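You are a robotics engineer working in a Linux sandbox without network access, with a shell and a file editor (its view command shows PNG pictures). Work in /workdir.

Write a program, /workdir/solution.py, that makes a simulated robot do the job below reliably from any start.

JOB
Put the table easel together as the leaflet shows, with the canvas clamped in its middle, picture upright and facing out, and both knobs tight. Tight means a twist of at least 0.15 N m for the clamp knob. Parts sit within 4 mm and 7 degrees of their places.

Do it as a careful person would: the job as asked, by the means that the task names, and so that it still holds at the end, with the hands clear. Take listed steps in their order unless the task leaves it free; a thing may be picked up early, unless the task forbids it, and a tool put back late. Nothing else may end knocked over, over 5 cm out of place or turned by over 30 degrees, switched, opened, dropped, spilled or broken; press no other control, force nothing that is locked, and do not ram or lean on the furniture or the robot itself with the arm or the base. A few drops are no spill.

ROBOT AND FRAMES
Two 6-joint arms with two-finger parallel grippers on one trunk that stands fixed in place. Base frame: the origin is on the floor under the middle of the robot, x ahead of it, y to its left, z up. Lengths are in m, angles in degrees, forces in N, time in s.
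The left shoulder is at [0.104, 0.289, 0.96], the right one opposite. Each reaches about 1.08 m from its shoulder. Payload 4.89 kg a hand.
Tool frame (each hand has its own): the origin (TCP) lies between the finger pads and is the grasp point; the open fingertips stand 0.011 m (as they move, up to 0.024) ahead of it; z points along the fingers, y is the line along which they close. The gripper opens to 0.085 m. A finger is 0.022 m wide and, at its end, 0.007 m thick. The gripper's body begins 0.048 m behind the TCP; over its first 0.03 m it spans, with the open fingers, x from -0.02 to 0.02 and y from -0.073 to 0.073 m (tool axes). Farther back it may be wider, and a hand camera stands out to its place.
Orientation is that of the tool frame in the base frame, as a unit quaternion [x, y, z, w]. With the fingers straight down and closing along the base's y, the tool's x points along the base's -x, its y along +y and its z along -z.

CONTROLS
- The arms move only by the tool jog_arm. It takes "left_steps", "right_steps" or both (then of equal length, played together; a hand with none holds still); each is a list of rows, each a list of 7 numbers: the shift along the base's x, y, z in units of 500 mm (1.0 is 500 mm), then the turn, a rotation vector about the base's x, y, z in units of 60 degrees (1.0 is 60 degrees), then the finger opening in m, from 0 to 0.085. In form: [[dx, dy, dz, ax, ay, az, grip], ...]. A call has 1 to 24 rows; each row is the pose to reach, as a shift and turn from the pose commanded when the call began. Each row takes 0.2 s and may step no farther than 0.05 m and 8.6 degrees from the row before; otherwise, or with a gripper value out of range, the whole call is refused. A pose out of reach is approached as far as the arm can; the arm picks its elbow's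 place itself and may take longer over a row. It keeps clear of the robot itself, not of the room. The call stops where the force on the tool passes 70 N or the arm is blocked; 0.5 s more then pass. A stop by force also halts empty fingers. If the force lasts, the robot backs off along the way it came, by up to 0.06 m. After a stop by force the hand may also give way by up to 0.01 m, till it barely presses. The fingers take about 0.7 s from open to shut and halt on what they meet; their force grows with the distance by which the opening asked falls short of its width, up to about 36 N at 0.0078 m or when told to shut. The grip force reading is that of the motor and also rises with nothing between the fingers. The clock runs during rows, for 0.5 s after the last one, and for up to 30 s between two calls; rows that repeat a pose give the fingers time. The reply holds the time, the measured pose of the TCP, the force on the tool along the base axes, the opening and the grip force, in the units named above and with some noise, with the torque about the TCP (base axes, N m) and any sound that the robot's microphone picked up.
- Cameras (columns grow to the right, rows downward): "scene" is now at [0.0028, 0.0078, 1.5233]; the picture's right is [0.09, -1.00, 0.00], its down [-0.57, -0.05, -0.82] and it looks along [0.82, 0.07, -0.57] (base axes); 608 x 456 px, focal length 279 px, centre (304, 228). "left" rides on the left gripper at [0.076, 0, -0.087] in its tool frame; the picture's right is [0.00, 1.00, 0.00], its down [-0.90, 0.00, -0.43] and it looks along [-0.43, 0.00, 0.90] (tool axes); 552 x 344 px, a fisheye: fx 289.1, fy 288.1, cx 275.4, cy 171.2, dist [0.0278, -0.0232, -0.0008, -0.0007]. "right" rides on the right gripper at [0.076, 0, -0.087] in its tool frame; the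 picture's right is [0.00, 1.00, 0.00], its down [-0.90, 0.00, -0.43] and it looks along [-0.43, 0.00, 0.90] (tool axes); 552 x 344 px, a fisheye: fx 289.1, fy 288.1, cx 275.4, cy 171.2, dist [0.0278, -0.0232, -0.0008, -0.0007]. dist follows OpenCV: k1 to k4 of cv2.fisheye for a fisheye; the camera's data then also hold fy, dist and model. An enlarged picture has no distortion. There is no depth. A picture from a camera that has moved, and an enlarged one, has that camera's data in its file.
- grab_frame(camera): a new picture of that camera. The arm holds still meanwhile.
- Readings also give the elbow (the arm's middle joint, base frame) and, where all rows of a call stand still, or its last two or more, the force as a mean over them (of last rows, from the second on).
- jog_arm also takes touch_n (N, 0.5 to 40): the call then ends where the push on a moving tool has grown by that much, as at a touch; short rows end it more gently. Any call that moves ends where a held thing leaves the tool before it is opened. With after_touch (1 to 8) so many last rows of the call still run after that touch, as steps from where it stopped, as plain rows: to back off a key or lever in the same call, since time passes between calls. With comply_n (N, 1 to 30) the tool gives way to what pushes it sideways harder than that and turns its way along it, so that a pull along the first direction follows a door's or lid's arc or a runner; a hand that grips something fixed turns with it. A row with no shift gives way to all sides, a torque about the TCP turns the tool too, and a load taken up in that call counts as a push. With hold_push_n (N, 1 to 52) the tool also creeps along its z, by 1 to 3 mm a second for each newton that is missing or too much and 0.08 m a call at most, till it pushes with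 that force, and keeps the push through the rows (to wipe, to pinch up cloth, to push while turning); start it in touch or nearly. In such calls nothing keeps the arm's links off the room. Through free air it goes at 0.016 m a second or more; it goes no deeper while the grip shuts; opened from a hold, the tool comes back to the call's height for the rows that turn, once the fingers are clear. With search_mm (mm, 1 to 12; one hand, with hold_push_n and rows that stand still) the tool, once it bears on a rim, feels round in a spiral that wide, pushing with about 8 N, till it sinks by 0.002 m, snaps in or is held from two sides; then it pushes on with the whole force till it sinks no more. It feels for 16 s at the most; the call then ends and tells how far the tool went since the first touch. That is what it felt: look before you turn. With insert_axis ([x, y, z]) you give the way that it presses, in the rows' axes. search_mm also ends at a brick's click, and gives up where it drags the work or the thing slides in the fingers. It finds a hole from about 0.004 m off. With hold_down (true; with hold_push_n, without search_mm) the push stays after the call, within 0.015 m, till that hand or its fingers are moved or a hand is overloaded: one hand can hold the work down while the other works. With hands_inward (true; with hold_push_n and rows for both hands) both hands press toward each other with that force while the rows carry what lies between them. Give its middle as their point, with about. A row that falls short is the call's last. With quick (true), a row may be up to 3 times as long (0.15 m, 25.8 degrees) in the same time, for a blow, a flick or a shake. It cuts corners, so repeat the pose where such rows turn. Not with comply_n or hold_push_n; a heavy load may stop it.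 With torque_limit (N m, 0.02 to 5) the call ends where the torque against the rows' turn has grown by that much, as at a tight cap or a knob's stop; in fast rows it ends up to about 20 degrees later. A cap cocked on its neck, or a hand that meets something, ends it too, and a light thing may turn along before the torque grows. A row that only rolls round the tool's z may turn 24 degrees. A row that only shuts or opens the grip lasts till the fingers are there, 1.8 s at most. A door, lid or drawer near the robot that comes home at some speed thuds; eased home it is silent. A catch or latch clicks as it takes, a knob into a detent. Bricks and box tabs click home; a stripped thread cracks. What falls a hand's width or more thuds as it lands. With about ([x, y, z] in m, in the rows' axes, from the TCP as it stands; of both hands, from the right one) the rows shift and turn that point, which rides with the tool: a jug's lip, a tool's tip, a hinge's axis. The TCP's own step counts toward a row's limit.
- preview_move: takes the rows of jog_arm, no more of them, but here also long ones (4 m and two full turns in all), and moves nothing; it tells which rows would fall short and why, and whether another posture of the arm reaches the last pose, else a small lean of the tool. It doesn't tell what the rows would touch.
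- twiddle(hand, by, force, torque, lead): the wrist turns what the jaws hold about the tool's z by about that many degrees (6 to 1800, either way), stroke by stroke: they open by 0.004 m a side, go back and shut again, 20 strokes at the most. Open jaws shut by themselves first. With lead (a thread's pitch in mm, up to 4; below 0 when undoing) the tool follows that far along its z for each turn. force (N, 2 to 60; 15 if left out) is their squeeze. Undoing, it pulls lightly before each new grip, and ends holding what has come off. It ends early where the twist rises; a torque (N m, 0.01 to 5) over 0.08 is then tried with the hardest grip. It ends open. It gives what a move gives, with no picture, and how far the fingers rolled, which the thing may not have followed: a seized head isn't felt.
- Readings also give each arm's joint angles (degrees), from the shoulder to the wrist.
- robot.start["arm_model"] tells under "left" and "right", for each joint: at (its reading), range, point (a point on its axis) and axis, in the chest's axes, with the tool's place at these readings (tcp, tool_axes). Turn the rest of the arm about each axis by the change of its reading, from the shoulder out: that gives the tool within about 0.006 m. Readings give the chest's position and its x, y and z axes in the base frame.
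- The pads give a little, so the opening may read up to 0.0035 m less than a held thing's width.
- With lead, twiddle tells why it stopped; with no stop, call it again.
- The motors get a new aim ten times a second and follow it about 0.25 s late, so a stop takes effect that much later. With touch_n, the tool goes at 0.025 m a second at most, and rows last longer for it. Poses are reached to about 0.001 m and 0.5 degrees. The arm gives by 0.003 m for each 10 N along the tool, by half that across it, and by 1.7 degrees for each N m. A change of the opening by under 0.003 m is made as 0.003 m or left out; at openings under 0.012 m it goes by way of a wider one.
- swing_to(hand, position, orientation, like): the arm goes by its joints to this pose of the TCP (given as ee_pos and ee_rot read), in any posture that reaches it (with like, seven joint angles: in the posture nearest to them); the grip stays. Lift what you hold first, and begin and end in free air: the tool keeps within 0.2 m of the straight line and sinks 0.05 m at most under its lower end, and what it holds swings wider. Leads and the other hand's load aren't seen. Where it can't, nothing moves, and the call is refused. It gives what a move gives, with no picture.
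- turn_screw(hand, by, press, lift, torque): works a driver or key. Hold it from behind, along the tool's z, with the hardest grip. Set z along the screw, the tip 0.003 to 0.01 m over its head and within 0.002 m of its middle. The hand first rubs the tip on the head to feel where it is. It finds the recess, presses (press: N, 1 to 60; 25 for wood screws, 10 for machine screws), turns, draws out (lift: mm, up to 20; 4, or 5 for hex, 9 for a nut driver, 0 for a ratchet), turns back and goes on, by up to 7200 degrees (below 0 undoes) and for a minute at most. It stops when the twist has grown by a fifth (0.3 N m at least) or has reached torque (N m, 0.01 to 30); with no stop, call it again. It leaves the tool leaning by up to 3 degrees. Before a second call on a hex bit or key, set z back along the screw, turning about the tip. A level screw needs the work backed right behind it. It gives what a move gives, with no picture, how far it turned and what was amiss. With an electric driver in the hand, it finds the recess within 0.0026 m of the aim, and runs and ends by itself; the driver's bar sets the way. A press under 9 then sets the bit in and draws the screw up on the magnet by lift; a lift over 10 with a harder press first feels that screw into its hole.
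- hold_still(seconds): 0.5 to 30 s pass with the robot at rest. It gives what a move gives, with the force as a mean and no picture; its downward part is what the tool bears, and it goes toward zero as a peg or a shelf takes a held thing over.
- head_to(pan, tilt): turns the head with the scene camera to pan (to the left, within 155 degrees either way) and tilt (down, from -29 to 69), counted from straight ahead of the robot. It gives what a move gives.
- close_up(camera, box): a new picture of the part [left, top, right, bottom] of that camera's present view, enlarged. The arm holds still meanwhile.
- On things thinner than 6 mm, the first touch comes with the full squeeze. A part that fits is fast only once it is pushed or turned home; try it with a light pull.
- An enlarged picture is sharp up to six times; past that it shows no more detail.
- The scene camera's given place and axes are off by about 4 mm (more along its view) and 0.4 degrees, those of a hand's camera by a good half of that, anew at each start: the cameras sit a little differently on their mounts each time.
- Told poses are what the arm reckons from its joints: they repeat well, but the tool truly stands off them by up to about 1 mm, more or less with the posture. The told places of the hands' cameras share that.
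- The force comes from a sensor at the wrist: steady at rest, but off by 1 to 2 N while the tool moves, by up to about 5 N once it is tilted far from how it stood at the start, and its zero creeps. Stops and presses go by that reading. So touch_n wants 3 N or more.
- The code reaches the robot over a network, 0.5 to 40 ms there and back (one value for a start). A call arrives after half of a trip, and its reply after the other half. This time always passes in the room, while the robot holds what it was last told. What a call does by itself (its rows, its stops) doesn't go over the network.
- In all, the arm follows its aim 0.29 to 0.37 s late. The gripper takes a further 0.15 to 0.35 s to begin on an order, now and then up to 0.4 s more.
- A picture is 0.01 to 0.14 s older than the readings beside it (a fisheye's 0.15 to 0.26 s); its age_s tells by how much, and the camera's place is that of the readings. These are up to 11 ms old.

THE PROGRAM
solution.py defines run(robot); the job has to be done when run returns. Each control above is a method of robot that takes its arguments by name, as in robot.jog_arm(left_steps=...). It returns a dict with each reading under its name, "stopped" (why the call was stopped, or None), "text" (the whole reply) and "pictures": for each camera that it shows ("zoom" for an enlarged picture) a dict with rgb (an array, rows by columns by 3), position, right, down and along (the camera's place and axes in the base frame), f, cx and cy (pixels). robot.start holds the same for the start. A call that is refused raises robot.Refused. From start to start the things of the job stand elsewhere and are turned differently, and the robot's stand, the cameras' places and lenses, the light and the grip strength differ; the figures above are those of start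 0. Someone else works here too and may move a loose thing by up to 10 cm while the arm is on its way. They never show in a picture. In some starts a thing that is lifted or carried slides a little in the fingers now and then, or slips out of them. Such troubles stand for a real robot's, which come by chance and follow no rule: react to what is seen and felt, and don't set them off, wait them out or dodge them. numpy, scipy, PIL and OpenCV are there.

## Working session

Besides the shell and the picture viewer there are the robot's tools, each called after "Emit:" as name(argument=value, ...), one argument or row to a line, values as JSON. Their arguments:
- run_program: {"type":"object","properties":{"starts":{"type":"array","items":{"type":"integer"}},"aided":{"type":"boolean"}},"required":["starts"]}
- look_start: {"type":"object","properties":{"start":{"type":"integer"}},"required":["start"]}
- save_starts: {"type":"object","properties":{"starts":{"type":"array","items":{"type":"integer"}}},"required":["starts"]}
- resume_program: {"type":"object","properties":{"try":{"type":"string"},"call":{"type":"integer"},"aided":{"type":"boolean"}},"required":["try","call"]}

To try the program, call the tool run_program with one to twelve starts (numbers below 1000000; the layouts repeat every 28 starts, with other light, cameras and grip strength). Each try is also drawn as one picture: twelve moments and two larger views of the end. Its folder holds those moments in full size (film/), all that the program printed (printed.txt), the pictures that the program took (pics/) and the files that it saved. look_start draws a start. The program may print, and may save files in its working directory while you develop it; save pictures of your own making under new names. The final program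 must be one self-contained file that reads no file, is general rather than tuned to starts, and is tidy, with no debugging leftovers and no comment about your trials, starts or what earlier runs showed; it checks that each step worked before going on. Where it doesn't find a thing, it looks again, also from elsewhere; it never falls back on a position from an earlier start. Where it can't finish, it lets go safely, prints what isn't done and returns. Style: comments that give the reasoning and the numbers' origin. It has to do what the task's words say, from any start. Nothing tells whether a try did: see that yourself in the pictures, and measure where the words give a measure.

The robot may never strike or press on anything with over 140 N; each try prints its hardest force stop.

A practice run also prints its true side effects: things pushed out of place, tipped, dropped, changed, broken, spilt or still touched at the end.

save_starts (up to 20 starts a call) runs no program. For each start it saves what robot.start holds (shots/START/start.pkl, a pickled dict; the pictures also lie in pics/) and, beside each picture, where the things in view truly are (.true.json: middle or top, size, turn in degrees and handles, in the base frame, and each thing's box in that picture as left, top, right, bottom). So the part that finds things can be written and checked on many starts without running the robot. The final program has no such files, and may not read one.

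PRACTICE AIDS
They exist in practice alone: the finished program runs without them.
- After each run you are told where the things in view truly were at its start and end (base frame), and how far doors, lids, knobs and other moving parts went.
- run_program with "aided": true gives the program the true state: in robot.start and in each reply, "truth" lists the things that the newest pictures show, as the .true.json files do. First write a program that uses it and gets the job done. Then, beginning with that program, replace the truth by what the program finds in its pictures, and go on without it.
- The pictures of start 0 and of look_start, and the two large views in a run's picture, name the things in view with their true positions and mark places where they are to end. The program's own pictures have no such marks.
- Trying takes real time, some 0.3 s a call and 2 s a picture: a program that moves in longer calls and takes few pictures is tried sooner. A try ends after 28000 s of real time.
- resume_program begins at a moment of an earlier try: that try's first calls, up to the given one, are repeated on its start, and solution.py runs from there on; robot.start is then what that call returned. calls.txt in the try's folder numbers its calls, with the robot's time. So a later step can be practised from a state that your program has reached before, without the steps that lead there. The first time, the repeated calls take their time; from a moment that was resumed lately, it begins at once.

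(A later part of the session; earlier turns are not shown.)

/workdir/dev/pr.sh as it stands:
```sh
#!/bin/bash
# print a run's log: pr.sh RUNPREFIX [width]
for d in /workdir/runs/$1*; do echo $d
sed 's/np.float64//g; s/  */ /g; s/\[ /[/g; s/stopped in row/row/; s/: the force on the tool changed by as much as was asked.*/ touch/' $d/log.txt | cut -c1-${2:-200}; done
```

Emit:
run_program(
  starts=[85,86,89,92,95,96,99,100],
  aided=true,
)

```text
start 85: the program ran to its end; ended at 2039 s after 957 calls; force stops 0; side effects: none; picture: runs/031_start85/film.png
truly, at the start (base frame, m): easel upright middle [0.835, 0.356, 0.757], turned -90.0 degrees; ledge peg middle [0.715, 0.201, 0.768], turned -90.0 degrees; easel upright middle [0.835, 0.296, 0.757], turned -90.0 degrees; ledge peg middle [0.715, 0.101, 0.768], turned -90.0 degrees; easel ledge middle [0.805, 0.427, 0.753], turned 0.0 degrees; painted canvas middle [0.945, -0.129, 0.807], turned -90.0 degrees; canvas clamp middle [0.812, -0.073, 0.75], turned -106.0 degrees; easel top rail middle [0.805, 0.516, 0.748], turned 0.0 degrees; clamp knob middle [0.682, -0.003, 0.75], turned -21.0 degrees; clamp knob middle [0.713, -0.23, 0.75], turned -108.0 degrees; manikin hand middle [0.805, -0.334, 0.764], turned -90.0 degrees; easel parts board middle [0.835, 0.151, 0.75], turned -90.0 degrees; manikin waist middle [0.723, -0.429, 0.751], turned -90.0 degrees; easel base middle [0.872, 0.151, 0.776], turned -90.0 degrees; manikin forearm middle [0.805, -0.399, 0.77], turned -90.0 degrees
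truly, at the end (base frame, m): easel upright middle [0.909, 0.205, 0.916], turned -92.0 degrees; ledge peg middle [0.891, 0.206, 0.845], turned 98.0 degrees; easel upright middle [0.904, 0.095, 0.916], turned -92.0 degrees; ledge peg middle [0.886, 0.096, 0.845], turned 90.0 degrees; easel ledge middle [0.889, 0.151, 0.864], turned -92.0 degrees; painted canvas middle [0.895, 0.152, 0.933], turned -92.0 degrees; canvas clamp middle [0.914, 0.15, 1.0], turned -92.0 degrees; easel top rail middle [0.931, 0.15, 1.044], turned -92.0 degrees; rinsing cup middle [0.812, 0.153, 0.774], turned -153.0 degrees; clamp knob middle [0.931, 0.094, 1.058], turned -29.0 degrees; clamp knob middle [0.935, 0.204, 1.058], turned -116.0 degrees; manikin waist middle [0.723, -0.429, 0.751], turned -90.0 degrees
The easel is put together, and both knobs are tight.

start 86: the program ran to its end; ended at 2359 s after 696 calls; force stops 0; side effects: ea ledge on the floor; picture: runs/031_start86/film.png
truly, at the start (base frame, m): easel upright middle [0.785, 0.406, 0.757], turned -90.0 degrees; ledge peg middle [0.665, 0.251, 0.768], turned -90.0 degrees; easel upright middle [0.785, 0.346, 0.757], turned -90.0 degrees; ledge peg middle [0.665, 0.151, 0.768], turned -90.0 degrees; easel ledge middle [0.755, 0.477, 0.753], turned 0.0 degrees; painted canvas middle [0.895, -0.079, 0.807], turned -90.0 degrees; canvas clamp middle [0.769, -0.083, 0.75], turned -90.0 degrees; easel top rail middle [0.755, 0.566, 0.748], turned 0.0 degrees; rinsing cup middle [0.835, -0.055, 0.763], turned -163.0 degrees; clamp knob middle [0.695, 0.051, 0.75], turned 75.0 degrees; manikin hand middle [0.755, -0.284, 0.764], turned -90.0 degrees; manikin forearm middle [0.755, -0.349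, 0.77], turned -90.0 degrees; manikin waist middle [0.673, -0.379, 0.751], turned -90.0 degrees; manikin hips middle [0.855, -0.274, 0.777], turned -90.0 degrees; easel parts board middle [0.785, 0.201, 0.75], turned -90.0 degrees; easel base middle [0.822, 0.201, 0.776], turned -90.0 degrees
truly, at the end (base frame, m): easel upright middle [0.857, 0.255, 0.916], turned -90.0 degrees; ledge peg middle [0.839, 0.255, 0.845], turned 86.0 degrees; easel upright middle [0.857, 0.146, 0.916], turned -90.0 degrees; ledge peg middle [0.839, 0.145, 0.845], turned 86.0 degrees; easel ledge middle [0.692, 0.347, 0.011], turned 48.0 degrees; painted canvas middle [0.895, -0.079, 0.807], turned -90.0 degrees; canvas clamp middle [0.769, -0.083, 0.75], turned -90.0 degrees; easel top rail middle [0.755, 0.566, 0.748], turned 0.0 degrees; rinsing cup middle [0.835, -0.055, 0.763], turned -163.0 degrees; clamp knob middle [0.695, 0.051, 0.75], turned 75.0 degrees; manikin waist middle [0.673, -0.379, 0.751], turned -90.0 degrees; manikin upper arm middle [0.755, -0.414, 0.776], turned -90.0 degrees; manikin upper arm middle [0.755, -0.644, 0.776], turned -90.0 degrees
truly, parts that move: dryer switch slides from 0 (shut) to 13 (open) mm: 0 at the start, 0 to 0 on the way, 0 at the end
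Setback: the ledge slipped out of the fingers.
Setback: the left hand didn't get the ledge.
Setback: the left hand didn't get the ledge.
Setback: the left hand didn't get the ledge.
Setback: the left hand didn't get the ledge.
Setback: the ledge wasn't found.
Setback: the left hand didn't get the ledge.
Setback: the left hand didn't get the ledge.
Setback: the left hand didn't get the ledge.
Setback: the left hand didn't get the ledge.
Setback: the left hand didn't get the ledge.
Not finished: the ledge couldn't be put in. Still to be fitted: ledge, canvas, top rail, clamp, cup, knob, knob.

start 89: the program ran to its end; ended at 2023 s after 894 calls; force stops 0; side effects: none; picture: runs/031_start89/film.png
truly, at the start (base frame, m): easel upright middle [0.785, 0.356, 0.757], turned -90.0 degrees; ledge peg middle [0.665, 0.201, 0.768], turned -90.0 degrees; easel upright middle [0.785, 0.296, 0.757], turned -90.0 degrees; ledge peg middle [0.665, 0.101, 0.768], turned -90.0 degrees; easel ledge middle [0.755, 0.427, 0.753], turned 0.0 degrees; painted canvas middle [0.895, -0.129, 0.807], turned -90.0 degrees; canvas clamp middle [0.968, -0.123, 0.745], turned 79.0 degrees; easel top rail middle [0.755, 0.516, 0.748], turned 0.0 degrees; rinsing cup middle [0.769, -0.234, 0.763], turned 58.0 degrees; clamp knob middle [0.799, -0.052, 0.75], turned -15.0 degrees; clamp knob middle [0.631, -0.068, 0.75], turned 165.0 degrees; manikin hand middle [0.755, -0.334, 0.764], turned -90.0 degrees; manikin hips middle [0.855, -0.324, 0.777], turned -90.0 degrees; manikin forearm middle [0.755, -0.399, 0.77], turned -90.0 degrees; easel parts board middle [0.785, 0.151, 0.75], turned -90.0 degrees; manikin waist middle [0.673, -0.429, 0.751], turned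 -90.0 degrees
truly, at the end (base frame, m): easel upright middle [0.859, 0.205, 0.916], turned -92.0 degrees; ledge peg middle [0.841, 0.206, 0.845], turned 79.0 degrees; easel upright middle [0.855, 0.095, 0.916], turned -91.0 degrees; ledge peg middle [0.838, 0.096, 0.845], turned 79.0 degrees; easel ledge middle [0.84, 0.151, 0.864], turned -92.0 degrees; painted canvas middle [0.845, 0.151, 0.933], turned -92.0 degrees; canvas clamp middle [0.865, 0.149, 1.001], turned -92.0 degrees; easel top rail middle [0.881, 0.15, 1.044], turned -91.0 degrees; rinsing cup middle [0.763, 0.153, 0.774], turned -139.0 degrees; clamp knob middle [0.881, 0.094, 1.058], turned -74.0 degrees; clamp knob middle [0.885, 0.204, 1.058], turned -174.0 degrees; manikin waist middle [0.673, -0.429, 0.751], turned -90.0 degrees; manikin upper arm middle [0.755, -0.464, 0.776], turned -90.0 degrees; manikin forearm middle [0.755, -0.399, 0.77], turned -90.0 degrees
Setback: the upright didn't go in.
Setback: the upright didn't go in.
Setback: the ledge slipped out of the fingers.
The easel is put together, and both knobs are tight.

start 92: the program ran to its end; ended at 2275 s after 1011 calls; force stops 1, the hardest at 76 N; side effects: none; picture: runs/031_start92/film.png
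truly, at the start (base frame, m): easel upright middle [0.835, 0.306, 0.757], turned -90.0 degrees; ledge peg middle [0.715, 0.151, 0.768], turned -90.0 degrees; easel upright middle [0.835, 0.246, 0.757], turned -90.0 degrees; ledge peg middle [0.715, 0.051, 0.768], turned -90.0 degrees; easel ledge middle [0.805, 0.377, 0.753], turned 0.0 degrees; painted canvas middle [0.945, -0.179, 0.807], turned -90.0 degrees; canvas clamp middle [0.84, -0.241, 0.753], turned 81.0 degrees; easel top rail middle [0.805, 0.466, 0.748], turned 0.0 degrees; rinsing cup middle [0.765, -0.201, 0.763], turned -134.0 degrees; clamp knob middle [0.785, -0.099, 0.75], turned 132.0 degrees; clamp knob middle [0.663, -0.071, 0.741], turned -2.0 degrees; easel base middle [0.872, 0.101, 0.776], turned -90.0 degrees; easel parts board middle [0.835, 0.101, 0.75], turned -90.0 degrees; easel leaflet middle [1.102, 0.321, 0.863], turned -90.0 degrees; manikin hand middle [0.805, -0.384, 0.764], turned -90.0 degrees
truly, at the end (base frame, m): easel upright middle [0.907, 0.149, 0.916], turned -89.0 degrees; ledge peg middle [0.888, 0.148, 0.846], turned 99.0 degrees; easel upright middle [0.909, 0.04, 0.919], turned -89.0 degrees; ledge peg middle [0.89, 0.038, 0.849], turned 91.0 degrees; easel ledge middle [0.89, 0.093, 0.866], turned -89.0 degrees; painted canvas middle [0.896, 0.097, 0.935], turned -89.0 degrees; canvas clamp middle [0.916, 0.097, 1.002], turned -89.0 degrees; easel top rail middle [0.933, 0.099, 1.046], turned -89.0 degrees; rinsing cup middle [0.814, 0.09, 0.776], turned 144.0 degrees; clamp knob middle [0.935, 0.043, 1.061], turned 100.0 degrees; clamp knob middle [0.933, 0.153, 1.059], turned 44.0 degrees; manikin waist middle [0.723, -0.479, 0.751], turned -90.0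 degrees
Setback: a knob isn't on its stud.
Setback: a knob isn't on its stud.
Setback: a knob isn't on its stud.
Setback: the left arm was stopped on its way.
Setback: a knob isn't on its stud.
The easel is put together, and both knobs are tight.

start 95: the program ran to its end; ended at 1874 s after 841 calls; force stops 0; side effects: none; picture: runs/031_start95/film.png
truly, at the start (base frame, m): easel upright middle [0.785, 0.306, 0.757], turned -90.0 degrees; ledge peg middle [0.665, 0.151, 0.768], turned -90.0 degrees; easel upright middle [0.785, 0.246, 0.757], turned -90.0 degrees; ledge peg middle [0.665, 0.051, 0.768], turned -90.0 degrees; easel ledge middle [0.755, 0.377, 0.753], turned 0.0 degrees; painted canvas middle [0.895, -0.179, 0.807], turned -90.0 degrees; canvas clamp middle [0.981, -0.199, 0.744], turned 81.0 degrees; easel top rail middle [0.755, 0.466, 0.748], turned 0.0 degrees; rinsing cup middle [0.657, -0.294, 0.763], turned -20.0 degrees; clamp knob middle [0.803, -0.053, 0.75], turned -36.0 degrees; clamp knob middle [0.667, -0.18, 0.75], turned -74.0 degrees; manikin hand middle [0.755, -0.384, 0.764], turned -90.0 degrees; manikin forearm middle [0.755, -0.449, 0.77], turned -90.0 degrees; manikin hips middle [0.855, -0.374, 0.777], turned -90.0 degrees; manikin waist middle [0.673, -0.479, 0.751], turned -90.0 degrees; manikin thigh middle [0.855, -0.451, 0.788], turned -90.0 degrees
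truly, at the end (base frame, m): easel upright middle [0.858, 0.156, 0.916], turned -91.0 degrees; ledge peg middle [0.84, 0.157, 0.845], turned -86.0 degrees; easel upright middle [0.856, 0.046, 0.916], turned -91.0 degrees; ledge peg middle [0.838, 0.047, 0.845], turned -86.0 degrees; easel ledge middle [0.84, 0.102, 0.864], turned -91.0 degrees; painted canvas middle [0.845, 0.103, 0.934], turned -91.0 degrees; canvas clamp middle [0.865, 0.101, 1.001], turned -91.0 degrees; easel top rail middle [0.882, 0.102, 1.044], turned -91.0 degrees; rinsing cup middle [0.763, 0.102, 0.774], turned -155.0 degrees; clamp knob middle [0.883, 0.046, 1.058], turned -98.0 degrees; clamp knob middle [0.884, 0.156, 1.058], turned -78.0 degrees; manikin waist middle [0.673, -0.479, 0.751], turned -90.0 degrees; manikin upper arm middle [0.755, -0.514, 0.776], turned -90.0 degrees; manikin forearm middle [0.755, -0.449, 0.77], turned -90.0 degrees; manikin hand middle [0.755, -0.384, 0.764], turned -90.0 degrees
Setback: the cup isn't home.
The easel is put together, and both knobs are tight.

start 96: the program ran to its end; ended at 2502 s after 1086 calls; force stops 0; side effects: none; picture: runs/031_start96/film.png
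truly, at the start (base frame, m): easel upright middle [0.885, 0.356, 0.757], turned -90.0 degrees; ledge peg middle [0.765, 0.201, 0.768], turned -90.0 degrees; easel upright middle [0.885, 0.296, 0.757], turned -90.0 degrees; ledge peg middle [0.765, 0.101, 0.768], turned -90.0 degrees; easel ledge middle [0.855, 0.427, 0.753], turned 0.0 degrees; painted canvas middle [0.995, -0.129, 0.807], turned -90.0 degrees; canvas clamp middle [0.796, -0.103, 0.75], turned -176.0 degrees; easel top rail middle [0.855, 0.516, 0.748], turned 0.0 degrees; rinsing cup middle [0.787, -0.227, 0.763], turned -116.0 degrees; clamp knob middle [0.897, -0.187, 0.75], turned -5.0 degrees; clamp knob middle [0.949, -0.12, 0.75], turned -138.0 degrees
truly, at the end (base frame, m): easel upright middle [0.96, 0.204, 0.916], turned -93.0 degrees; ledge peg middle [0.941, 0.205, 0.845], turned 97.0 degrees; easel upright middle [0.954, 0.094, 0.916], turned -93.0 degrees; ledge peg middle [0.936, 0.095, 0.845], turned 106.0 degrees; easel ledge middle [0.939, 0.15, 0.864], turned -93.0 degrees; painted canvas middle [0.945, 0.151, 0.934], turned -93.0 degrees; canvas clamp middle [0.965, 0.149, 1.001], turned -93.0 degrees; easel top rail middle [0.982, 0.149, 1.044], turned -93.0 degrees; rinsing cup middle [0.863, 0.154, 0.774], turned -79.0 degrees; clamp knob middle [0.98, 0.093, 1.058], turned -53.0 degrees; clamp knob middle [0.986, 0.202, 1.058], turned 138.0 degrees
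Setback: the upright didn't go in.
Setback: the upright isn't home.
Setback: a knob isn't on its stud.
Setback: the cup isn't home.
Setback: the cup isn't home.
The easel is put together, and both knobs are tight.

start 99: the program ran to its end; ended at 1999 s after 880 calls; force stops 0; side effects: none; picture: runs/031_start99/film.png
truly, at the start (base frame, m): easel upright middle [0.785, 0.356, 0.757], turned -90.0 degrees; ledge peg middle [0.665, 0.201, 0.768], turned -90.0 degrees; easel upright middle [0.785, 0.296, 0.757], turned -90.0 degrees; ledge peg middle [0.665, 0.101, 0.768], turned -90.0 degrees; easel ledge middle [0.755, 0.427, 0.753], turned 0.0 degrees; painted canvas middle [0.895, -0.129, 0.807], turned -90.0 degrees; canvas clamp middle [0.747, -0.153, 0.75], turned 94.0 degrees; easel top rail middle [0.755, 0.516, 0.748], turned 0.0 degrees; rinsing cup middle [0.661, -0.228, 0.763], turned 127.0 degrees; clamp knob middle [0.663, -0.161, 0.75], turned 142.0 degrees; clamp knob middle [0.958, -0.08, 0.743], turned 50.0 degrees
truly, at the end (base frame, m): easel upright middle [0.86, 0.204, 0.916], turned -92.0 degrees; ledge peg middle [0.842, 0.205, 0.845], turned -97.0 degrees; easel upright middle [0.856, 0.095, 0.916], turned -92.0 degrees; ledge peg middle [0.838, 0.095, 0.845], turned -97.0 degrees; easel ledge middle [0.84, 0.15, 0.864], turned -92.0 degrees; painted canvas middle [0.845, 0.15, 0.934], turned -92.0 degrees; canvas clamp middle [0.865, 0.149, 1.001], turned -92.0 degrees; easel top rail middle [0.883, 0.15, 1.044], turned -92.0 degrees; rinsing cup middle [0.763, 0.153, 0.774], turned -7.0 degrees; clamp knob middle [0.882, 0.094, 1.058], turned 100.0 degrees; clamp knob middle [0.886, 0.203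, 1.058], turned 15.0 degrees; manikin waist middle [0.673, -0.429, 0.751], turned -90.0 degrees; manikin upper arm middle [0.755, -0.464, 0.776], turned -90.0 degrees; manikin forearm middle [0.755, -0.399, 0.77], turned -90.0 degrees
The easel is put together, and both knobs are tight.

start 100: the program ran to its end; ended at 1995 s after 864 calls; force stops 0; side effects: none; picture: runs/031_start100/film.png
truly, at the start (base frame, m): easel upright middle [0.835, 0.406, 0.757], turned -90.0 degrees; ledge peg middle [0.715, 0.251, 0.768], turned -90.0 degrees; easel upright middle [0.835, 0.346, 0.757], turned -90.0 degrees; ledge peg middle [0.715, 0.151, 0.768], turned -90.0 degrees; easel ledge middle [0.805, 0.477, 0.753], turned 0.0 degrees; painted canvas middle [0.945, -0.079, 0.807], turned -90.0 degrees; canvas clamp middle [0.775, -0.028, 0.75], turned -94.0 degrees; easel top rail middle [0.805, 0.566, 0.748], turned 0.0 degrees; rinsing cup middle [0.693, -0.094, 0.763], turned 16.0 degrees; clamp knob middle [0.951, 0.051, 0.75], turned 34.0 degrees; clamp knob middle [0.823, -0.188, 0.75], turned -102.0 degrees; manikin hand middle [0.805, -0.284, 0.764], turned -90.0 degrees; easel parts board middle [0.835, 0.201, 0.75], turned -90.0 degrees; easel base middle [0.872, 0.201, 0.776], turned -90.0 degrees; manikin waist middle [0.723, -0.379, 0.751], turned -90.0 degrees; manikin forearm middle [0.805, -0.349, 0.77], turned -90.0 degrees
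truly, at the end (base frame, m): easel upright middle [0.909, 0.255, 0.916], turned -92.0 degrees; ledge peg middle [0.891, 0.256, 0.845], turned -94.0 degrees; easel upright middle [0.905, 0.145, 0.916], turned -92.0 degrees; ledge peg middle [0.887, 0.146, 0.845], turned -94.0 degrees; easel ledge middle [0.89, 0.2, 0.864], turned -92.0 degrees; painted canvas middle [0.895, 0.2, 0.934], turned -92.0 degrees; canvas clamp middle [0.915, 0.2, 1.001], turned -92.0 degrees; easel top rail middle [0.931, 0.201, 1.044], turned -91.0 degrees; rinsing cup middle [0.813, 0.204, 0.774], turned 90.0 degrees; clamp knob middle [0.935, 0.254, 1.058], turned 46.0 degrees; clamp knob middle [0.931, 0.144, 1.058], turned -108.0 degrees; manikin waist middle [0.723, -0.379, 0.751], turned -90.0 degrees
The easel is put together, and both knobs are tight.
```

```bash
cd /workdir/dev; ./pr.sh 031_start86 210 | grep -A70 "usable ledge" | head -90
```

```text
[479s c182] == usable ledge {'left': [0.31, 0.31], 'right': []} 0.0s
[479s c182] pick ('left', (0.049), '[-8.2 -0. 25.25] r[-127.28 -127.28 -0. ]', array([0., 0., 1.]), 'skew', 0, 'passes', 2) 9.0s
[502s c187] see_lying True [-29.97 284.02 0.25] r[-0.03 0.48 89.94]
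[509s c190] take True left 0.0492 31.9 [0.24 0. -0.67] r[0. -0.06 -0. ]
[521s c195] STOP jog_arm row 15 (left hand): the held thing left the tool; the commanded pose is now the measured one
[524s c195] Setback: the ledge slipped out of the fingers.
[524s c196] SOUND heard thud
[541s c203] best_fit ledge 2 1 2 0.04 [-30.47 287.53 -0.62] r[-0.18 0.7 90.26]
[541s c203] best_fit ledge 2 1 5 0.06 [-26.64 272.25 10.52] r[2.64 -0.24 86.95]
[541s c203] best_fit ledge 2 1 8 0.1 [-54.95 274.2 8.85] r[6.57 0.76 89.47]
[541s c203] confirm ledge False
[553s c208] best_fit ledge 3 3 2 0.55 [143.25 274.3 50.68] r[-153.81 -39.62 69.32]
[553s c208] spot_in ledge 3 [143.25 274.3 50.68] r[-153.81 -39.62 69.32] 10s
[570s c212] best_fit ledge 2 1 2 0.33 [150.5 274.22 52.2 ] r[-148.05 -31.47 73.57]
[570s c212] best_fit ledge 2 4 2 0.51 [127.4 269.67 48.83] r[-79.1 21.31 -137.89]
[570s c212] best_fit ledge 2 1 5 0.65 [150.46 279.85 50.74] r[-134.86 -31.8 90.21]
[570s c212] best_fit ledge 2 4 2 0.64 [128.1 274.2 56.58] r[-88.29 19.85 -130.27]
[570s c212] best_fit ledge 2 1 8 0.64 [148.5 286.78 55.51] r[-135.7 -30.23 90.86]
[570s c212] best_fit ledge 2 4 2 0.62 [125.95 280.31 61.87] r[-88.88 19.14 -131.13]
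[570s c212] confirm ledge True
[570s c212] == usable ledge {'left': [0.31, 0.31], 'right': []} 0.0s
[570s c212] pick ('left', (0.016), '[4. -5.28 8. ] r[61.52 -80.18 -80.18]', array([-0.36, -0.16, 0.92]), 'skew', 0, 'passes', 2) 0.8s
[602s c218] see_lying True [123.75 279.34 61.76] r[-89.61 17.92 -129.19]
[609s c222] take False left 0.03 0.0 
[611s c223] Setback: the left hand didn't get the ledge.
[624s c229] best_fit ledge 2 1 2 0.52 [127.84 283.29 64.15] r[-90.49 19.85 -129.83]
[624s c229] best_fit ledge 2 1 5 0.51 [128.06 285.59 65.06] r[-92.07 16.76 -132.4 ]
[624s c229] best_fit ledge 2 1 8 0.4 [143.45 275.51 36.7 ] r[-108.78 9.72 -128.04]
[624s c229] confirm ledge False
[636s c234] best_fit ledge 3 3 2 0.49 [152.36 191.16 44.04] r[8.42 67.43 12.6 ]
[636s c234] spot_in ledge 3 [152.36 191.16 44.04] r[8.42 67.43 12.6 ] 12s
[655s c238] best_fit ledge 2 1 2 0.37 [154.55 193.63 44.71] r[9.14 68.18 12.49]
[655s c238] best_fit ledge 2 4 2 0.51 [172.85 189.38 62.83] r[10.15 -111.59 -8.11]
[655s c238] best_fit ledge 2 1 5 0.51 [140.58 190.18 42.95] r[5.55 63.89 5.99]
[655s c238] best_fit ledge 2 4 2 0.53 [134.9 190.53 52.66] r[-97.83 8.1 -144.16]
[655s c238] best_fit ledge 2 1 8 0.47 [134.79 206.18 44.93] r[6.15 72.1 7.72]
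[655s c238] best_fit ledge 2 4 2 0.51 [134.75 204.89 65.83] r[-104.17 9.65 -136.38]
[655s c238] confirm ledge False
[681s c243] best_fit ledge 3 3 2 0.52 [153.48 322.07 44.08] r[-104.95 0.37 -145.74]
[681s c243] spot_in ledge 3 [153.48 322.07 44.08] r[-104.95 0.37 -145.74] 11s
[700s c247] best_fit ledge 2 1 2 0.62 [149.83 322.04 41.04] r[108.35 -0.03 143.73]
[700s c247] best_fit ledge 2 4 2 0.62 [149.95 322.67 40.51] r[108.33 0.46 143.29]
[700s c247] best_fit ledge 2 1 5 0.66 [148.9 323.15 40.96] r[111.91 1.25 139.63]
[700s c247] best_fit ledge 2 4 2 0.63 [174.6 325.81 51. ] r[-1.28 -103.95 1.15]
[700s c247] best_fit ledge 2 1 8 0.66 [149.68 326.53 37.59] r[112.11 1.14 139.56]
[700s c247] best_fit ledge 2 4 2 0.64 [181.54 326.64 44.23] r[-0.99 -103.65 0.79]
[700s c247] confirm ledge True
[700s c247] == usable ledge {'left': [0.31, 0.31], 'right': []} 0.0s
[700s c247] pick ('left', (0.016), '[16.4 10.22 8. ] r[61.52 -80.18 -80.18]', array([-0.12, -0.12, 0.99]), 'skew', 0, 'passes', 2) 0.8s
[722s c250] see_lying True [172.08 326.77 51.7 ] r[-1.15 -105.09 1.02]
[730s c254] take False left 0.03 0.0 
[732s c255] Setback: the left hand didn't get the ledge.
[745s c261] best_fit ledge 2 1 2 0.67 [170.96 324.15 54.89] r[-0.44 -107.82 0.61]
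[745s c261] best_fit ledge 2 1 5 0.57 [171.91 329.83 59.99] r[-3.36 -117.68 3.23]
[745s c261] best_fit ledge 2 1 8 0.59 [170.9 328.65 63.04] r[-6.72 -117.6 6.07]
[745s c261] confirm ledge True
[745s c261] == usable ledge {'left': [0.31, 0.31], 'right': []} 0.0s
[745s c261] pick ('left', (0.016), '[8.1 -0. 8. ] r[69.28 -69.28 -69.28]', array([-0.15, 0.01, 0.99]), 'skew', 0, 'passes', 2) 0.7s
[757s c264] see_lying True [168. 317.66 55.27] r[-0.54 -108.65 0.54]
[764s c268] take False left 0.03 0.0 
[766s c269] Setback: the left hand didn't get the ledge.
[780s c275] best_fit ledge 2 1 2 0.55 [163.85 314.94 47.28] r[-1.35 -107.38 0.97]
[780s c275] best_fit ledge 2 1 5 0.58 [172.06 324.72 65.39] r[2.14 -116.08 -1.88]
[780s c275] best_fit ledge 2 1 8 0.61 [174.2 327.75 58.24] r[-5.37 -115.94 4.7 ]
[780s c275] confirm ledge True
[780s c275] == usable ledge {'left': [0.31, 0.31], 'right': []} 0.0s
[780s c275] pick ('left', (0.016), '[10.9 -8.2 8. ] r[-80.93 -46.72 46.72]', array([-0.39, -0.4 , 0.83]), 'skew', 0, 'passes', 2) 0.9s
[798s c281] see_lying True [171.74 327.47 57.9 ] r[-5.91 -114.9 4.3 ]
[805s c285] take False left 0.03 0.0 
[807s c286] Setback: the left hand didn't get the ledge.
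[820s c292] best_fit ledge 2 1 2 0.5 [173.8 328.8 58.98] r[-3.9 -112.53 3.26]
[820s c292] best_fit ledge 2 1 5 0.53 [174.78 328.43 56.22] r[-1.72 -112.52 1.58]
[820s c292] best_fit ledge 2 1 8 0.38 [176.13 320.16 38.99] r[-7.74 -119.11 5.06]
[820s c292] confirm ledge False
[832s c297] best_fit ledge 3 3 2 0.41 [187.64 232.88 117.15] r[50.58 -137.67 -15.54]
[832s c297] spot_in ledge 3 [187.64 232.88 117.15] r[50.58 -137.67 -15.54] 10s
[851s c301] best_fit ledge 2 1 2 0.29 [189.39 235.41 116.55] r[47.26 -137.5 -14.8 ]
[851s c301] best_fit ledge 2 4 2 0.29 [204.82 249.51 110.48] r[-152.41 -51.33 47.09]
[851s c301] best_fit ledge 2 1 5 0.31 [183.14 235.78 126.46] r[58.86 -135.24 -25.05]
[851s c301] best_fit ledge 2 4 2 0.32 [183.21 235.89 127. ] r[59.13 -134.7 -24.8 ]
[851s c301] best_fit ledge 2 1 8 0.35 [187.3 233.81 129.91] r[56.44 -125.3 -28.62]
[851s c301] best_fit ledge 2 4 2 0.35 [187.55 233.62 129.89] r[56.4 -125.68 -28.73]
[851s c301] confirm ledge False
[876s c306] best_fit ledge 3 3 2 0.49 [207.1 207.11 97.61] r[-157.23 -6.04 86.45]
[876s c306] spot_in ledge 3 [207.1 207.11 97.61] r[-157.23 -6.04 86.45] 11s
[894s c310] best_fit ledge 2 1 2 0.37 [210.59 209.91 99.4 ] r[-158.44 -5.79 83.86]
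[894s c310] best_fit ledge 2 4 2 0.61 [198.53 208.57 88.77] r[1.93 56.69 2.31]
[894s c310] best_fit ledge 2 1 5 0.59 [215.67 211.96 91.95] r[-145.54 -7.25 100.19]
[894s c310] best_fit ledge 2 4 2 0.65 [194.75 212.51 82.23] r[3.73 69.08 5.53]
[894s c310] best_fit ledge 2 1 8 0.59 [215.36 215.1 92.59] r[-147.23 -2.73 101.47]
```

View /workdir/runs/031_start86/film.png

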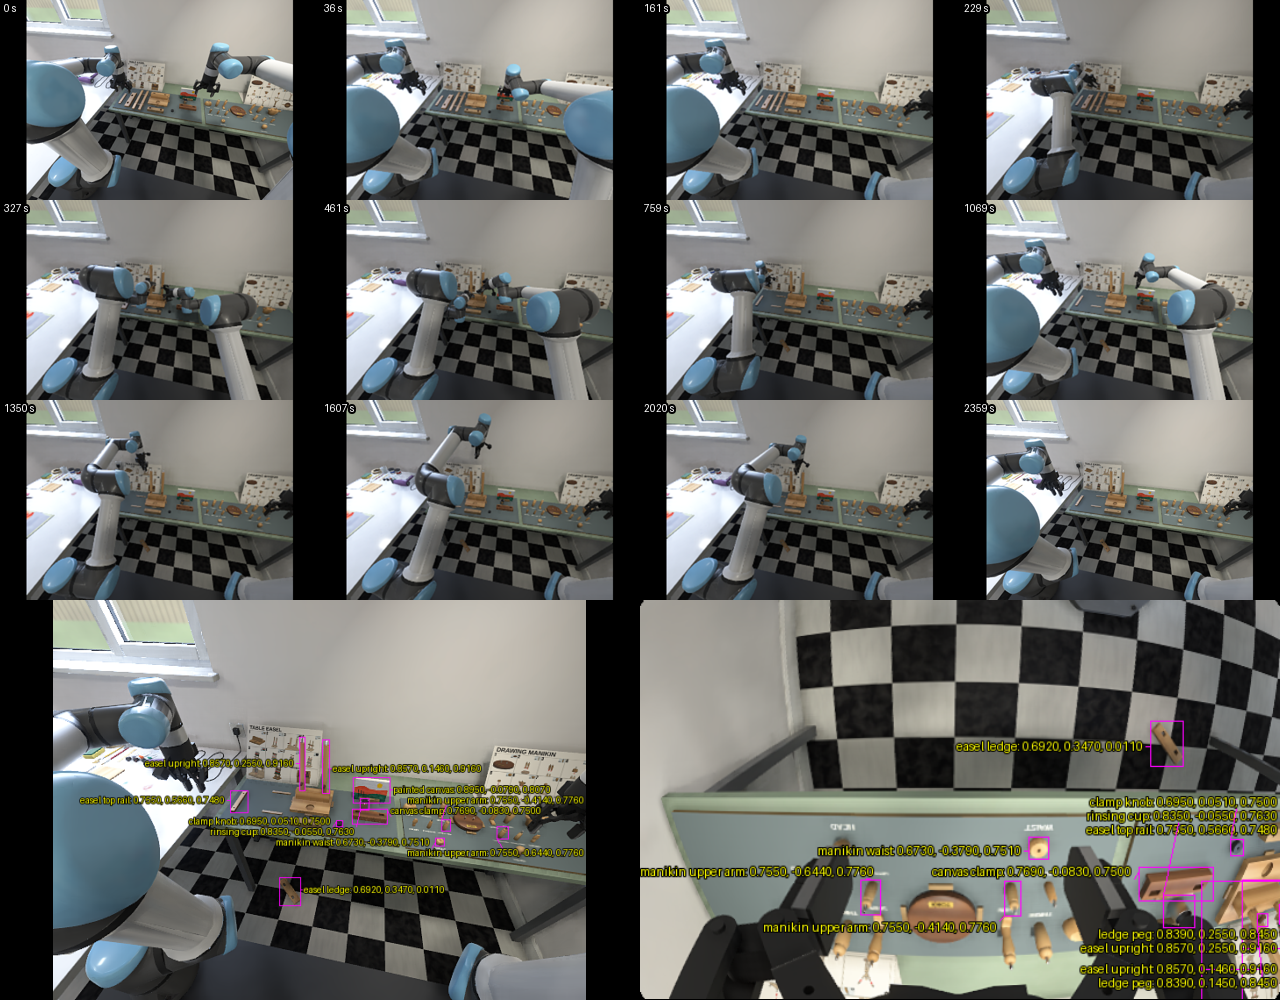

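```bash
cd /workdir/dev; ./pr.sh 031_start92 190 | grep -A200 "usable knob" | grep -v "stroke -1\|pressed pegs\|touch$" | head -150
```

```text
[1049s c439] == usable knob {'left': [0.08, 0.2, 0.35], 'right': []} 0.0s
[1049s c439] pick ('left', 0.028, '[3.36 12.52 25.08] r[108.05 82.91 -56.25]', array([0., 0., 1.]), 'skew', 0, 'passes', 0) 0.0s
[1068s c445] see_lying True [-50.77 -200.07 0.1 ] r[0.15 -0.05 72.1 ]
[1074s c448] take True left 0.026 38.5 [-0.24 -0. -0.24] r[-0. -0.19 -0. ]
[1088s c454] carry [0.35 0.15 20.09] r[0.15 0.03 0.03] F[-0.67 1.2 -1.34] T[-0.19 -0.24 -0.15]
[1095s c459] see_held 0.94 [(0.92, 153.0), (0.97, 147.0), (0.0, 0.0)] grasp [-14.56 0.37 25.18] r[-1.11 125.87 -2.18]
[1095s c459] joint [0.55 1.91 22.18] r[1.89 -1.41 -0.11] F[-0.51 0.79 -1.62] T[-0.15 -0.24 -0.11] ['[-0.19 -54.88 -41.37] r[0.24 0.37 0.17]']
[1098s c460] carry [-0.14 -0.24 19.07] r[-0.14 -0.07 0.07] F[-0.72 0.6 -1.05] T[-0.14 -0.21 -0.09]
[1106s c462] sweep [-75, 30]
[1107s c463] carry [0.14 -0.65 16.99] r[-0.14 -0.07 0.07] F[-0.91 0.8 -1.09] T[-0.15 -0.23 -0.11]
[1110s c464] slide [0.52 0.41 8.91] r[-0.14 -0.07 0.07] F[-0.25 0.59 -2.49] T[-0.12 -0.17 -0.08]
[1112s c465] slide [-0.1 0.11 8.72] r[-0.14 -0.17 0.07] F[0.21 1. -0.58] T[-0.11 -0.31 -0.12]
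[1115s c467] stroke -55 0.03 [0.7 0.3 -0.5]
[1117s c468] sweep [-45, 35]
[1117s c468] sweep [-65, 35]
[1117s c468] sweep [-75, 30]
[1127s c474] on stud 6.53
[1192s c504] sweep [-45, 35]
[1192s c504] sweep [-65, 35]
[1192s c504] sweep [-75, 30]
[1203s c511] on stud 5.48
[1297s c554] sweep [-45, 35]
[1297s c554] sweep [-65, 35]
[1297s c554] sweep [-75, 30]
[1308s c561] on stud 3.57
[1403s c604] sweep [-45, 35]
[1403s c604] sweep [-65, 35]
[1403s c604] sweep [-75, 30]
[1414s c611] on stud 1.6
[1448s c627] stroke -60 0.24 [-1.8 -0.2 -0.1]
[1455s c631] stroke -60 0.6 [-2.8 0.7 2. ]
[1457s c635] seat [-1.69 0.93 0.93] r[-0.23 -0.22 1.14] True
[1457s c635] DONE knob cpu 23
[1457s c635] saved state8.pkl
[1497s c654] pegs home True ['[0.03 0.22 -0.58] r[0.13 0.11 0. ]', '[-0.07 -0.01 -0.48] r[0.15 0.02 0. ]'] base [-0.94 1.89 0.07] r[0.02 0.03 -0.43]
[1497s c654] == usable knob {'left': [0.08, 0.2, 0.35], 'right': []} 0.0s
[1497s c654] pick ('right', 0.028, '[0. -0. 30.33] r[-178.46 23.49 0. ]', array([0., 0., 1.]), 'skew', 10, 'passes', 1) 10.4s
[1518s c658] see_lying True [-166.91 -174.33 -6.94] r[-54.64 21.28 149.97]
[1524s c661] take True right 0.026 39.0 [0.57 -0. 0.03] r[-0. -0.15 -0. ]
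[1543s c670] see_held 0.95 [(0.97, 171.0), (0.93, 119.0)] grasp [0.01 1.78 31.81] r[175.12 -23.07 -1.39]
[1551s c673] take True left 0.026 38.7 [0.06 0. -0.55] r[-0. -0.18 0. ]
[1554s c675] handed to left [-36.64 -145.43 90.68] r[9.29 13.69 -78.95]
[1570s c682] carry [0.09 -0.25 19.82] r[-0.06 0.01 -0.18] F[-0.95 0.99 -2.1 ] T[-0.13 -0.36 -0.16]
[1576s c686] see_held 0.96 [(0.95, 110.0), (0.97, 194.0), (0.0, 0.0)] grasp [-15.83 -0.25 18.11] r[0.16 97.65 0.17]
[1576s c686] joint [-2.31 1.5 19.76] r[-0.51 -0.26 -0.29] F[-1.43 0.58 -1.59] T[-0.13 -0.28 -0.1 ] ['[-0.12 55.04 -40.15] r[0.24 0.43 0.12]']
[1580s c687] carry [-0. -0.3 19.78] r[-0.12 -0.17 0.29] F[-1.27 1.28 -1.97] T[-0.13 -0.35 -0.21]
[1586s c688] sweep [-65, 35]
[1587s c689] carry [0.27 -0.05 16.66] r[-0.11 0.41 -0.2 ] F[-0.99 1.68 -1.82] T[-0.14 -0.31 -0.26]
[1590s c690] slide [-0.4 0.29 8.8 ] r[-0.11 0.41 -0.2 ] F[-1.37 1.38 -1.99] T[-0.13 -0.35 -0.2 ]
[1592s c691] slide [-0.07 -0.12 6.52] r[-0.11 0.41 -0.2 ] F[-1.33 1.59 -1.07] T[-0.16 -0.35 -0.25]
[1596s c693] stroke -55 -0.01 [0.4 0.1 0.8]
[1598s c694] sweep [-65, 35]
[1598s c694] sweep [-80, 50]
[1598s c694] sweep [-80, 45]
[1608s c701] on stud 6.02
[1684s c733] sweep [-65, 35]
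[1684s c733] sweep [-80, 50]
[1684s c733] sweep [-80, 45]
[1693s c739] on stud 4.68
[1804s c784] sweep [-65, 35]
[1804s c784] sweep [-80, 50]
[1804s c784] sweep [-80, 45]
[1813s c790] on stud 2.14
[1872s c814] stroke -60 0.15 [-0.2 0.2 0.5]
[1880s c818] stroke -60 0.62 [-2.4 1.6 1.4]
[1910s c831] sweep [-65, 35]
[1910s c831] sweep [-80, 50]
[1910s c831] sweep [-80, 45]
[1919s c837] on stud 0.36
[1922s c840] STOP jog_arm row 8 (left hand): the held thing left the tool; the commanded pose is now the measured one
[1926s c841] stroke -60 -0.03 [-0.4 1.9 1.7]
[1955s c854] sweep [-65, 35]
[1955s c854] sweep [-80, 50]
[1955s c854] sweep [-80, 45]
[1964s c860] on stud -0.63
[1968s c862] Setback: a knob isn't on its stud.
[1987s c871] best_fit knob 2 1 2 0.85 [99.53 48.29 310.18] r[1.78 9.68 -0.4 ]
[1987s c871] confirm knob True
[1987s c871] sweep [-65, 35]
[1987s c871] sweep [-80, 50]
[1987s c871] sweep [-80, 45]
[2001s c877] on stud -5.01
[2004s c879] Setback: a knob isn't on its stud.
[2024s c888] best_fit knob 2 1 2 0.88 [99.3 48.63 310.52] r[1.34 9.96 -0.36]
[2024s c888] confirm knob True
[2024s c888] sweep [-65, 35]
[2024s c888] sweep [-80, 50]
[2024s c888] sweep [-80, 45]
[2036s c894] on stud 0.22
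[2040s c896] Setback: a knob isn't on its stud.
[2062s c906] best_fit knob 2 1 2 0.87 [99.46 49.06 310.4 ] r[1.69 9.88 -0.43]
[2062s c906] confirm knob True
[2062s c906] sweep [-65, 35]
[2062s c906] sweep [-80, 50]
[2062s c906] sweep [-80, 45]
[2073s c911] on stud 0.24
[2076s c914] STOP jog_arm row 9 (left hand): the held thing left the tool; the commanded pose is now the measured one
[2080s c915] stroke -60 0.02 [-0.8 -0.1 0.5]
[2090s c921] STOP jog_arm row 3 (left hand): the force on the tool passed its limit at 76 N (the readings are from after the stop); the commanded pose is now the measured one
[2091s c921] Setback: the left arm was stopped on its way.
[2113s c930] best_fit knob 2 1 2 0.31 [97.28 56.52 306.71] r[5.12 12.08 -0.73]
[2113s c930] best_fit knob 2 1 5 0.87 [95.31 43.41 309.93] r[3.45 11.04 -0.62]
[2113s c930] confirm knob True
[2113s c930] sweep [-65, 35]
[2113s c930] sweep [-80, 50]
[2113s c930] sweep [-80, 45]
[2125s c935] on stud -4.92
[2128s c937] Setback: a knob isn't on its stud.
[2149s c946] best_fit knob 2 1 2 0.83 [101.18 49.05 308.64] r[-1.14 11.34 -0.25]
[2149s c946] confirm knob True
[2149s c946] sweep [-65, 35]
[2149s c946] sweep [-80, 50]
[2149s c946] sweep [-80, 45]
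[2162s c952] on stud 0.09
[2168s c956] stroke -60 0.56 [0.8 -2.2 0.5]
[2171s c960] seat [0.11 0.92 0.68] r[-1.63 0.54 0.39] True
[2171s c960] DONE knob cpu 58
[2171s c960] saved state9.pkl
[2210s c978] pegs home True ['[0.23 0.43 -0.2 ] r[-0.82 -0.46 0.02]', '[-0.51 0.33 0.03] r[-0.15 -0.52 0.03]'] base [0.88 -6.79 0.23] r[-0.32 0.06 1.56]
[2210s c978] == usable cup {'left': [0.2, 0.4, 0.55, 0.7, 0.96, 1.29], 'right': [0.2, 0.32, 0.4, 0.55, 0.58, 0.91]} 0.1s
[2210s c978] pick ('right', 0.04, '[1.29 4.81 41.67] r[131.89 101.2 -23.26]', array([0., 0., 1.]), 'skew', 0, 'passes', 0) 0.1s
[2220s c982] see_lying True [-70.23 -301.58 1.28] r[0.08 0.11 -172.88]
[2226s c985] take True right 0.04 38.7 [-0.2 0. -0.03] r[-0. 0.04 -0. ]
[2236s c989] carry [0.22 -0.29 20.31] r[-0.19 -0.24 -0.37] F[0.36 -1.51 -1.01] T[0.2 0.01 0.11]
[2241s c993] see_held 0.87 [(0.86, 162.0), (0.88, 215.0), (0.98, 5.0)] grasp [-4.18 -1.82 43.43] r[0.05 161.35 0.24]
[2241s c993] joint [0.33 3.98 19.65] r[-0.17 -1.55 -0.34] F[-0.04 -1.89 -1.11] T[0.24 -0.06 0.12] []
[2244s c994] carry [0.27 0.29 21. ] r[0.11 -0.05 0.17] F[-0.33 -1.48 -1.71] T[0.18 -0.1 0.1 ]
[2244s c997] see_held 0.88 [(0.85, 149.0), (0.9, 208.0), (0.93, 12.0)] grasp [-4.05 -1.33 43.43] r[0.07 161.49 0.39]
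[2244s c997] joint [0.11 0.05 20.99] r[0.15 -0.19 0.28] F[-0.33 -1.48 -1.72] T[0.18 -0.1 0.1 ] []
[2248s c998] carry [0.11 0.05 20.89] r[0.15 -0.19 0.28] F[0.17 -1.49 -1.41] T[0.19 -0.04 0.1 ]
[2249s c999] carry [-0.41 -0.21 12.25] r[0. 0.4 -0.21] F[0.16 -1.9 -0.92] T[0.25 -0.01 0.12]
[2253s c1000] slide [-0.18 -0.23 3.75] r[0. 0.4 -0.21] F[0.05 -2.09 -0.72] T[0.27 -0.02 0.13]
[2256s c1001] slide [0.02 0.21 0.77] r[-0.11 0.16 -0.23] F[0.16 -1.8 -0.02] T[0.18 -0.1 0.11]
[2259s c1006] seat [0.19 0.4 -0.92] r[-0.39 -0.19 -0.02] True
[2259s c1006] DONE cup cpu 9
[2259s c1006] saved state10.pkl
[2259s c1006] The easel is put together, and both knobs are tight.
```

```bash
cd /workdir/dev; cat mock.py; cat m1.py; cat g3.py
```

```text
"""kinematic stand-in for the robot: plans only"""
import sys,pickle,json,time,numpy as np,traceback,importlib.util
def load(path='/workdir/solution.py'):
    spec=importlib.util.spec_from_file_location('solution',path); S=importlib.util.module_from_spec(spec); sys.modules['solution']=S; spec.loader.exec_module(S); return S
from scipy.spatial.transform import Rotation
class Mock:
    class Refused(Exception): pass
    def __init__(s,S,start):
        s.S=S; s.start=pickle.load(open(f'/workdir/shots/{start}/start.pkl','rb')); s.r={k:v for k,v in s.start.items() if k not in('pictures',)}
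        s.T={h:S.pose(s.r[h+'_ee_pos'],Rotation.from_quat(s.r[h+'_ee_rot']).as_matrix()) for h in S.SIDE}; s.w={h:0.0 for h in S.SIDE}; s.rig=None; s.worst=(1,None); s.r['text']=''
    def jog_arm(s,left_steps=None,right_steps=None,**o):
        S=s.S; r=dict(s.r); r['stopped']=None
        for h,rows in(('left',left_steps),('right',right_steps)):
            if rows is None: continue
            assert 1<=len(rows)<=24
            T0=s.T[h]; P=T0
            for row in rows:
                T=S.pose(T0[:3,3]+np.array(row[:3])*0.5,Rotation.from_rotvec(np.array(row[3:6])*60,degrees=True).as_matrix()@T0[:3,:3])
                d,a=S.gap(P,T)
                if d>0.05 or a>8.6: raise s.Refused(f'row {d} {a}')
                q=S.solve_arm(h,T)
                if np.isnan(q).any(): S.log('MOCK out of range',h,S.rel(T))
                else:
                    r[h+'_joint angles']=np.insert(q,2,0).tolist()
                    if s.rig and s.rig.board.place is not None:
                        links=S.arm_at(h,q)[1]; c=min(s.rig.solids().clearance(links),S.ball_clearance(np.vstack([links,S.placed_balls(T,S.hand_balls(s.rig.width(h)))]),s.rig.body(S.OTHER[h],load=False)))
                        if c<0: S.log('MOCK clash',h,round(c*1000,1))
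                P=T; r['time']+=max(0.2,d/0.025 if 'touch_n' in o else 0)
            s.T[h]=T; r[h+'_ee_pos']=T[:3,3].tolist(); r[h+'_ee_rot']=Rotation.from_matrix(T[:3,:3]).as_quat().tolist()
            r[h+'_grip_width']=rows[-1][6] if rows[-1][6]>0 else s.w[h]
        r['time']+=0.5; s.r=r; return r
    def hold_still(s,seconds): return s.r
    def head_to(s,**k): return s.r
def setup(S,start):
    m=Mock(S,start); rig=S.Rig(m); m.rig=rig
    tr=json.load(open(f'/workdir/shots/{start}/pics/000_scene.true.json'))
    return m,rig,tr
def stub(S,m):
    class V: place=np.eye(4)
    def snap(self,camera,points):
        v=S.View.__new__(S.View); v.place=np.eye(4); return v
    S.Rig.snap=snap; S.fit=lambda *a:None; S.support=lambda *a:(1.0,100)
    if not hasattr(S,'_take0'): S._take0=S.take
    def take(rig,hand,part,grasp):
        m.w[hand]=grasp.pinch.width; return S._take0(rig,hand,part,grasp)
    S.take=take
    if not hasattr(S,'_slide0'): S._slide0=S.slide
    S.slide=lambda rig,seat,mm,*a: S._slide0(rig,seat,min(mm,seat.height()),*a)
    def locate(rig,part,guess=None,views=()):
        part.place=part.rested=S.shift(z=10)@guess
    S.locate=locate
    S.height_on_stud=lambda *a:0
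    if not hasattr(S,'_swing0'): S._swing0=S.swing
    def swing(rig,hand,axis,deg,mm):
        m.w[hand]=S.KNOB.pinches[0].width; r=S._swing0(rig,hand,axis,deg,mm)
        m.turned=getattr(m,'turned',0)+max(0,-deg)
        if deg<0 and m.turned>2200: rig.reading=dict(rig.reading,**{hand+'_ft_torque':[0,0,.4]})
        return r
    S.swing=swing
    if not hasattr(S,'_leave0'): S._leave0=S.open_and_leave
    def leave(rig,hand): m.turned=0; S._leave0(rig,hand)
    S.open_and_leave=leave
from mock import *
S=load(); L=json.load(open('layouts.json')); S.SAVE=False
quiet='-v' not in sys.argv
first=int(([a[2:] for a in sys.argv if a.startswith('-f')]+[0])[0])
for start in [int(a) for a in sys.argv[1:] if a[0]!='-']:
    m,rig,_=setup(S,start); stub(S,m); rig.searching=False; t=time.process_time()
    lg=S.log
    if quiet: S.log=lambda *a: lg(*a) if 'MOCK' in str(a[0]) else None
    for hand in S.SIDE: rig.glide(hand, S.frame((0.47, S.SIDE[hand] * 0.5, 1.08), -S.Z, S.Y), 42)
    B=S.pose((*L[str(start)]['board'],.742)); rig.board.place=B; rig.things=[S.Thing(k,B@at) for k,at in S.PRESENTED]; rig.easel=rig.things[:1]
    loose=[S.from_truth(*x) for x in L[str(start)]['loose']]
    for k,n,spots in((S.CLAMP,1,[S.shift(-30,-230,7)]),(S.KNOB,2,[S.shift(-120,-150),S.shift(140,-170)]),(S.CUP,1,[S.shift(-120,-380)])):
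        have=[t for t in loose if t.kind is k]; rig.things+=(have+[S.Thing(k,B@s) for s in spots])[:n]
    try:
        for i,seat in enumerate(S.seats(rig)):
            if i<first: seat.part.place=seat.place(); seat.part.seat=seat; rig.easel.append(seat.part); continue
            t1=time.process_time(); S.put_in(rig,seat)
            if time.process_time()-t1>20: lg('slow',seat.part.kind.name,time.process_time()-t1)
        lg('OK',start,f'cpu {time.process_time()-t:.0f}')
    except Exception as e:
        lg('FAIL',start,seat.part.kind.name,repr(e)); 
        if not quiet or not isinstance(e,S.Setback): traceback.print_exc()
    S.log=lg
"""planner-only: each part moved by up to 10 cm (same turn), or dropped at random"""
import mock; _l=mock.load; mock.load=lambda:_l('/tmp/sol_a.py')
from g1 import *
rng=np.random.default_rng(int(sys.argv[1])); mode=sys.argv[2]
while True:
    k=rng.integers(28); step=rng.integers(11)
    m,rig,_=setup(S,k); stub(S,m); rig.searching=False
    for hand in S.SIDE: rig.glide(hand, S.frame((0.47, S.SIDE[hand] * 0.5, 1.08), -S.Z, S.Y), 42)
    B=L[k]['board']; rig.board.place=B; rig.things=[S.Thing(kd,B@at) for kd,at in S.PRESENTED]; rig.easel=rig.things[:1]
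    rig.things+=[S.Thing(K[n],T) for n,T in L[k]['loose']]
    for i,seat in enumerate(S.seats(rig)):
        if i==step: break
        seat.part.place=seat.place(); seat.part.seat=seat; rig.easel.append(seat.part)
    S._cur[0]=seat; part=seat.part; kind=part.kind
    if kind is S.CANVAS and mode!='move': continue
    ground=S.Ground(B,[t for t in rig.seen() if t is not part]); others=rig.solids(but=[part,rig.board,rig.room])
    for _ in range(200):
        mid=S.apply(S.inv(B),part.middle())[:2]; a=rng.uniform(0,7)
        if mode=='move' and kind is not S.PEG:
            spot=mid+rng.uniform(.04,.1)*np.array([np.cos(a),np.sin(a)]); spin=Rotation.from_matrix((S.inv(B)@part.place)[None,:3,:3])
        else:
            spot=mid+rng.uniform(.02,.1)*np.array([np.cos(a),np.sin(a)]) if mode=='move' else rng.uniform((-.15,-.35),(.1,.35))
            spins=S.lying_spins(kind,40); P=ground.lay(kind,np.tile(spot,(40,1)),spins); spin=spins[[S.np.argmin([S.apply(p,kind.middle)[2] for p in P])]]
        P=ground.lay(kind,spot[None],spin)[0]; c=S.apply(S.inv(B)@P,kind.corners)
        if others.clearance(S.placed_balls(P,kind.balls))>0.004 and c[:,2].min()<0.009 and c[:,2].min()>-0.014 and c[:,0].min()>-0.19 and c[:,1].min()>-0.43 and c[:,1].max()<0.45 and c[:,0].max()<0.2: break
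    else: continue
    part.place=part.rested=P
    print(k,round(B[0,3],3),step,kind.name,(S.apply(S.inv(B),part.middle())*1000).round(),P[:3,2].round(2),P[:3,1].round(2),end=' ')
    try: print(trial(rig,seat),flush=True)
    except Exception as e: print('EXC',repr(e),flush=True); traceback.print_exc()
```

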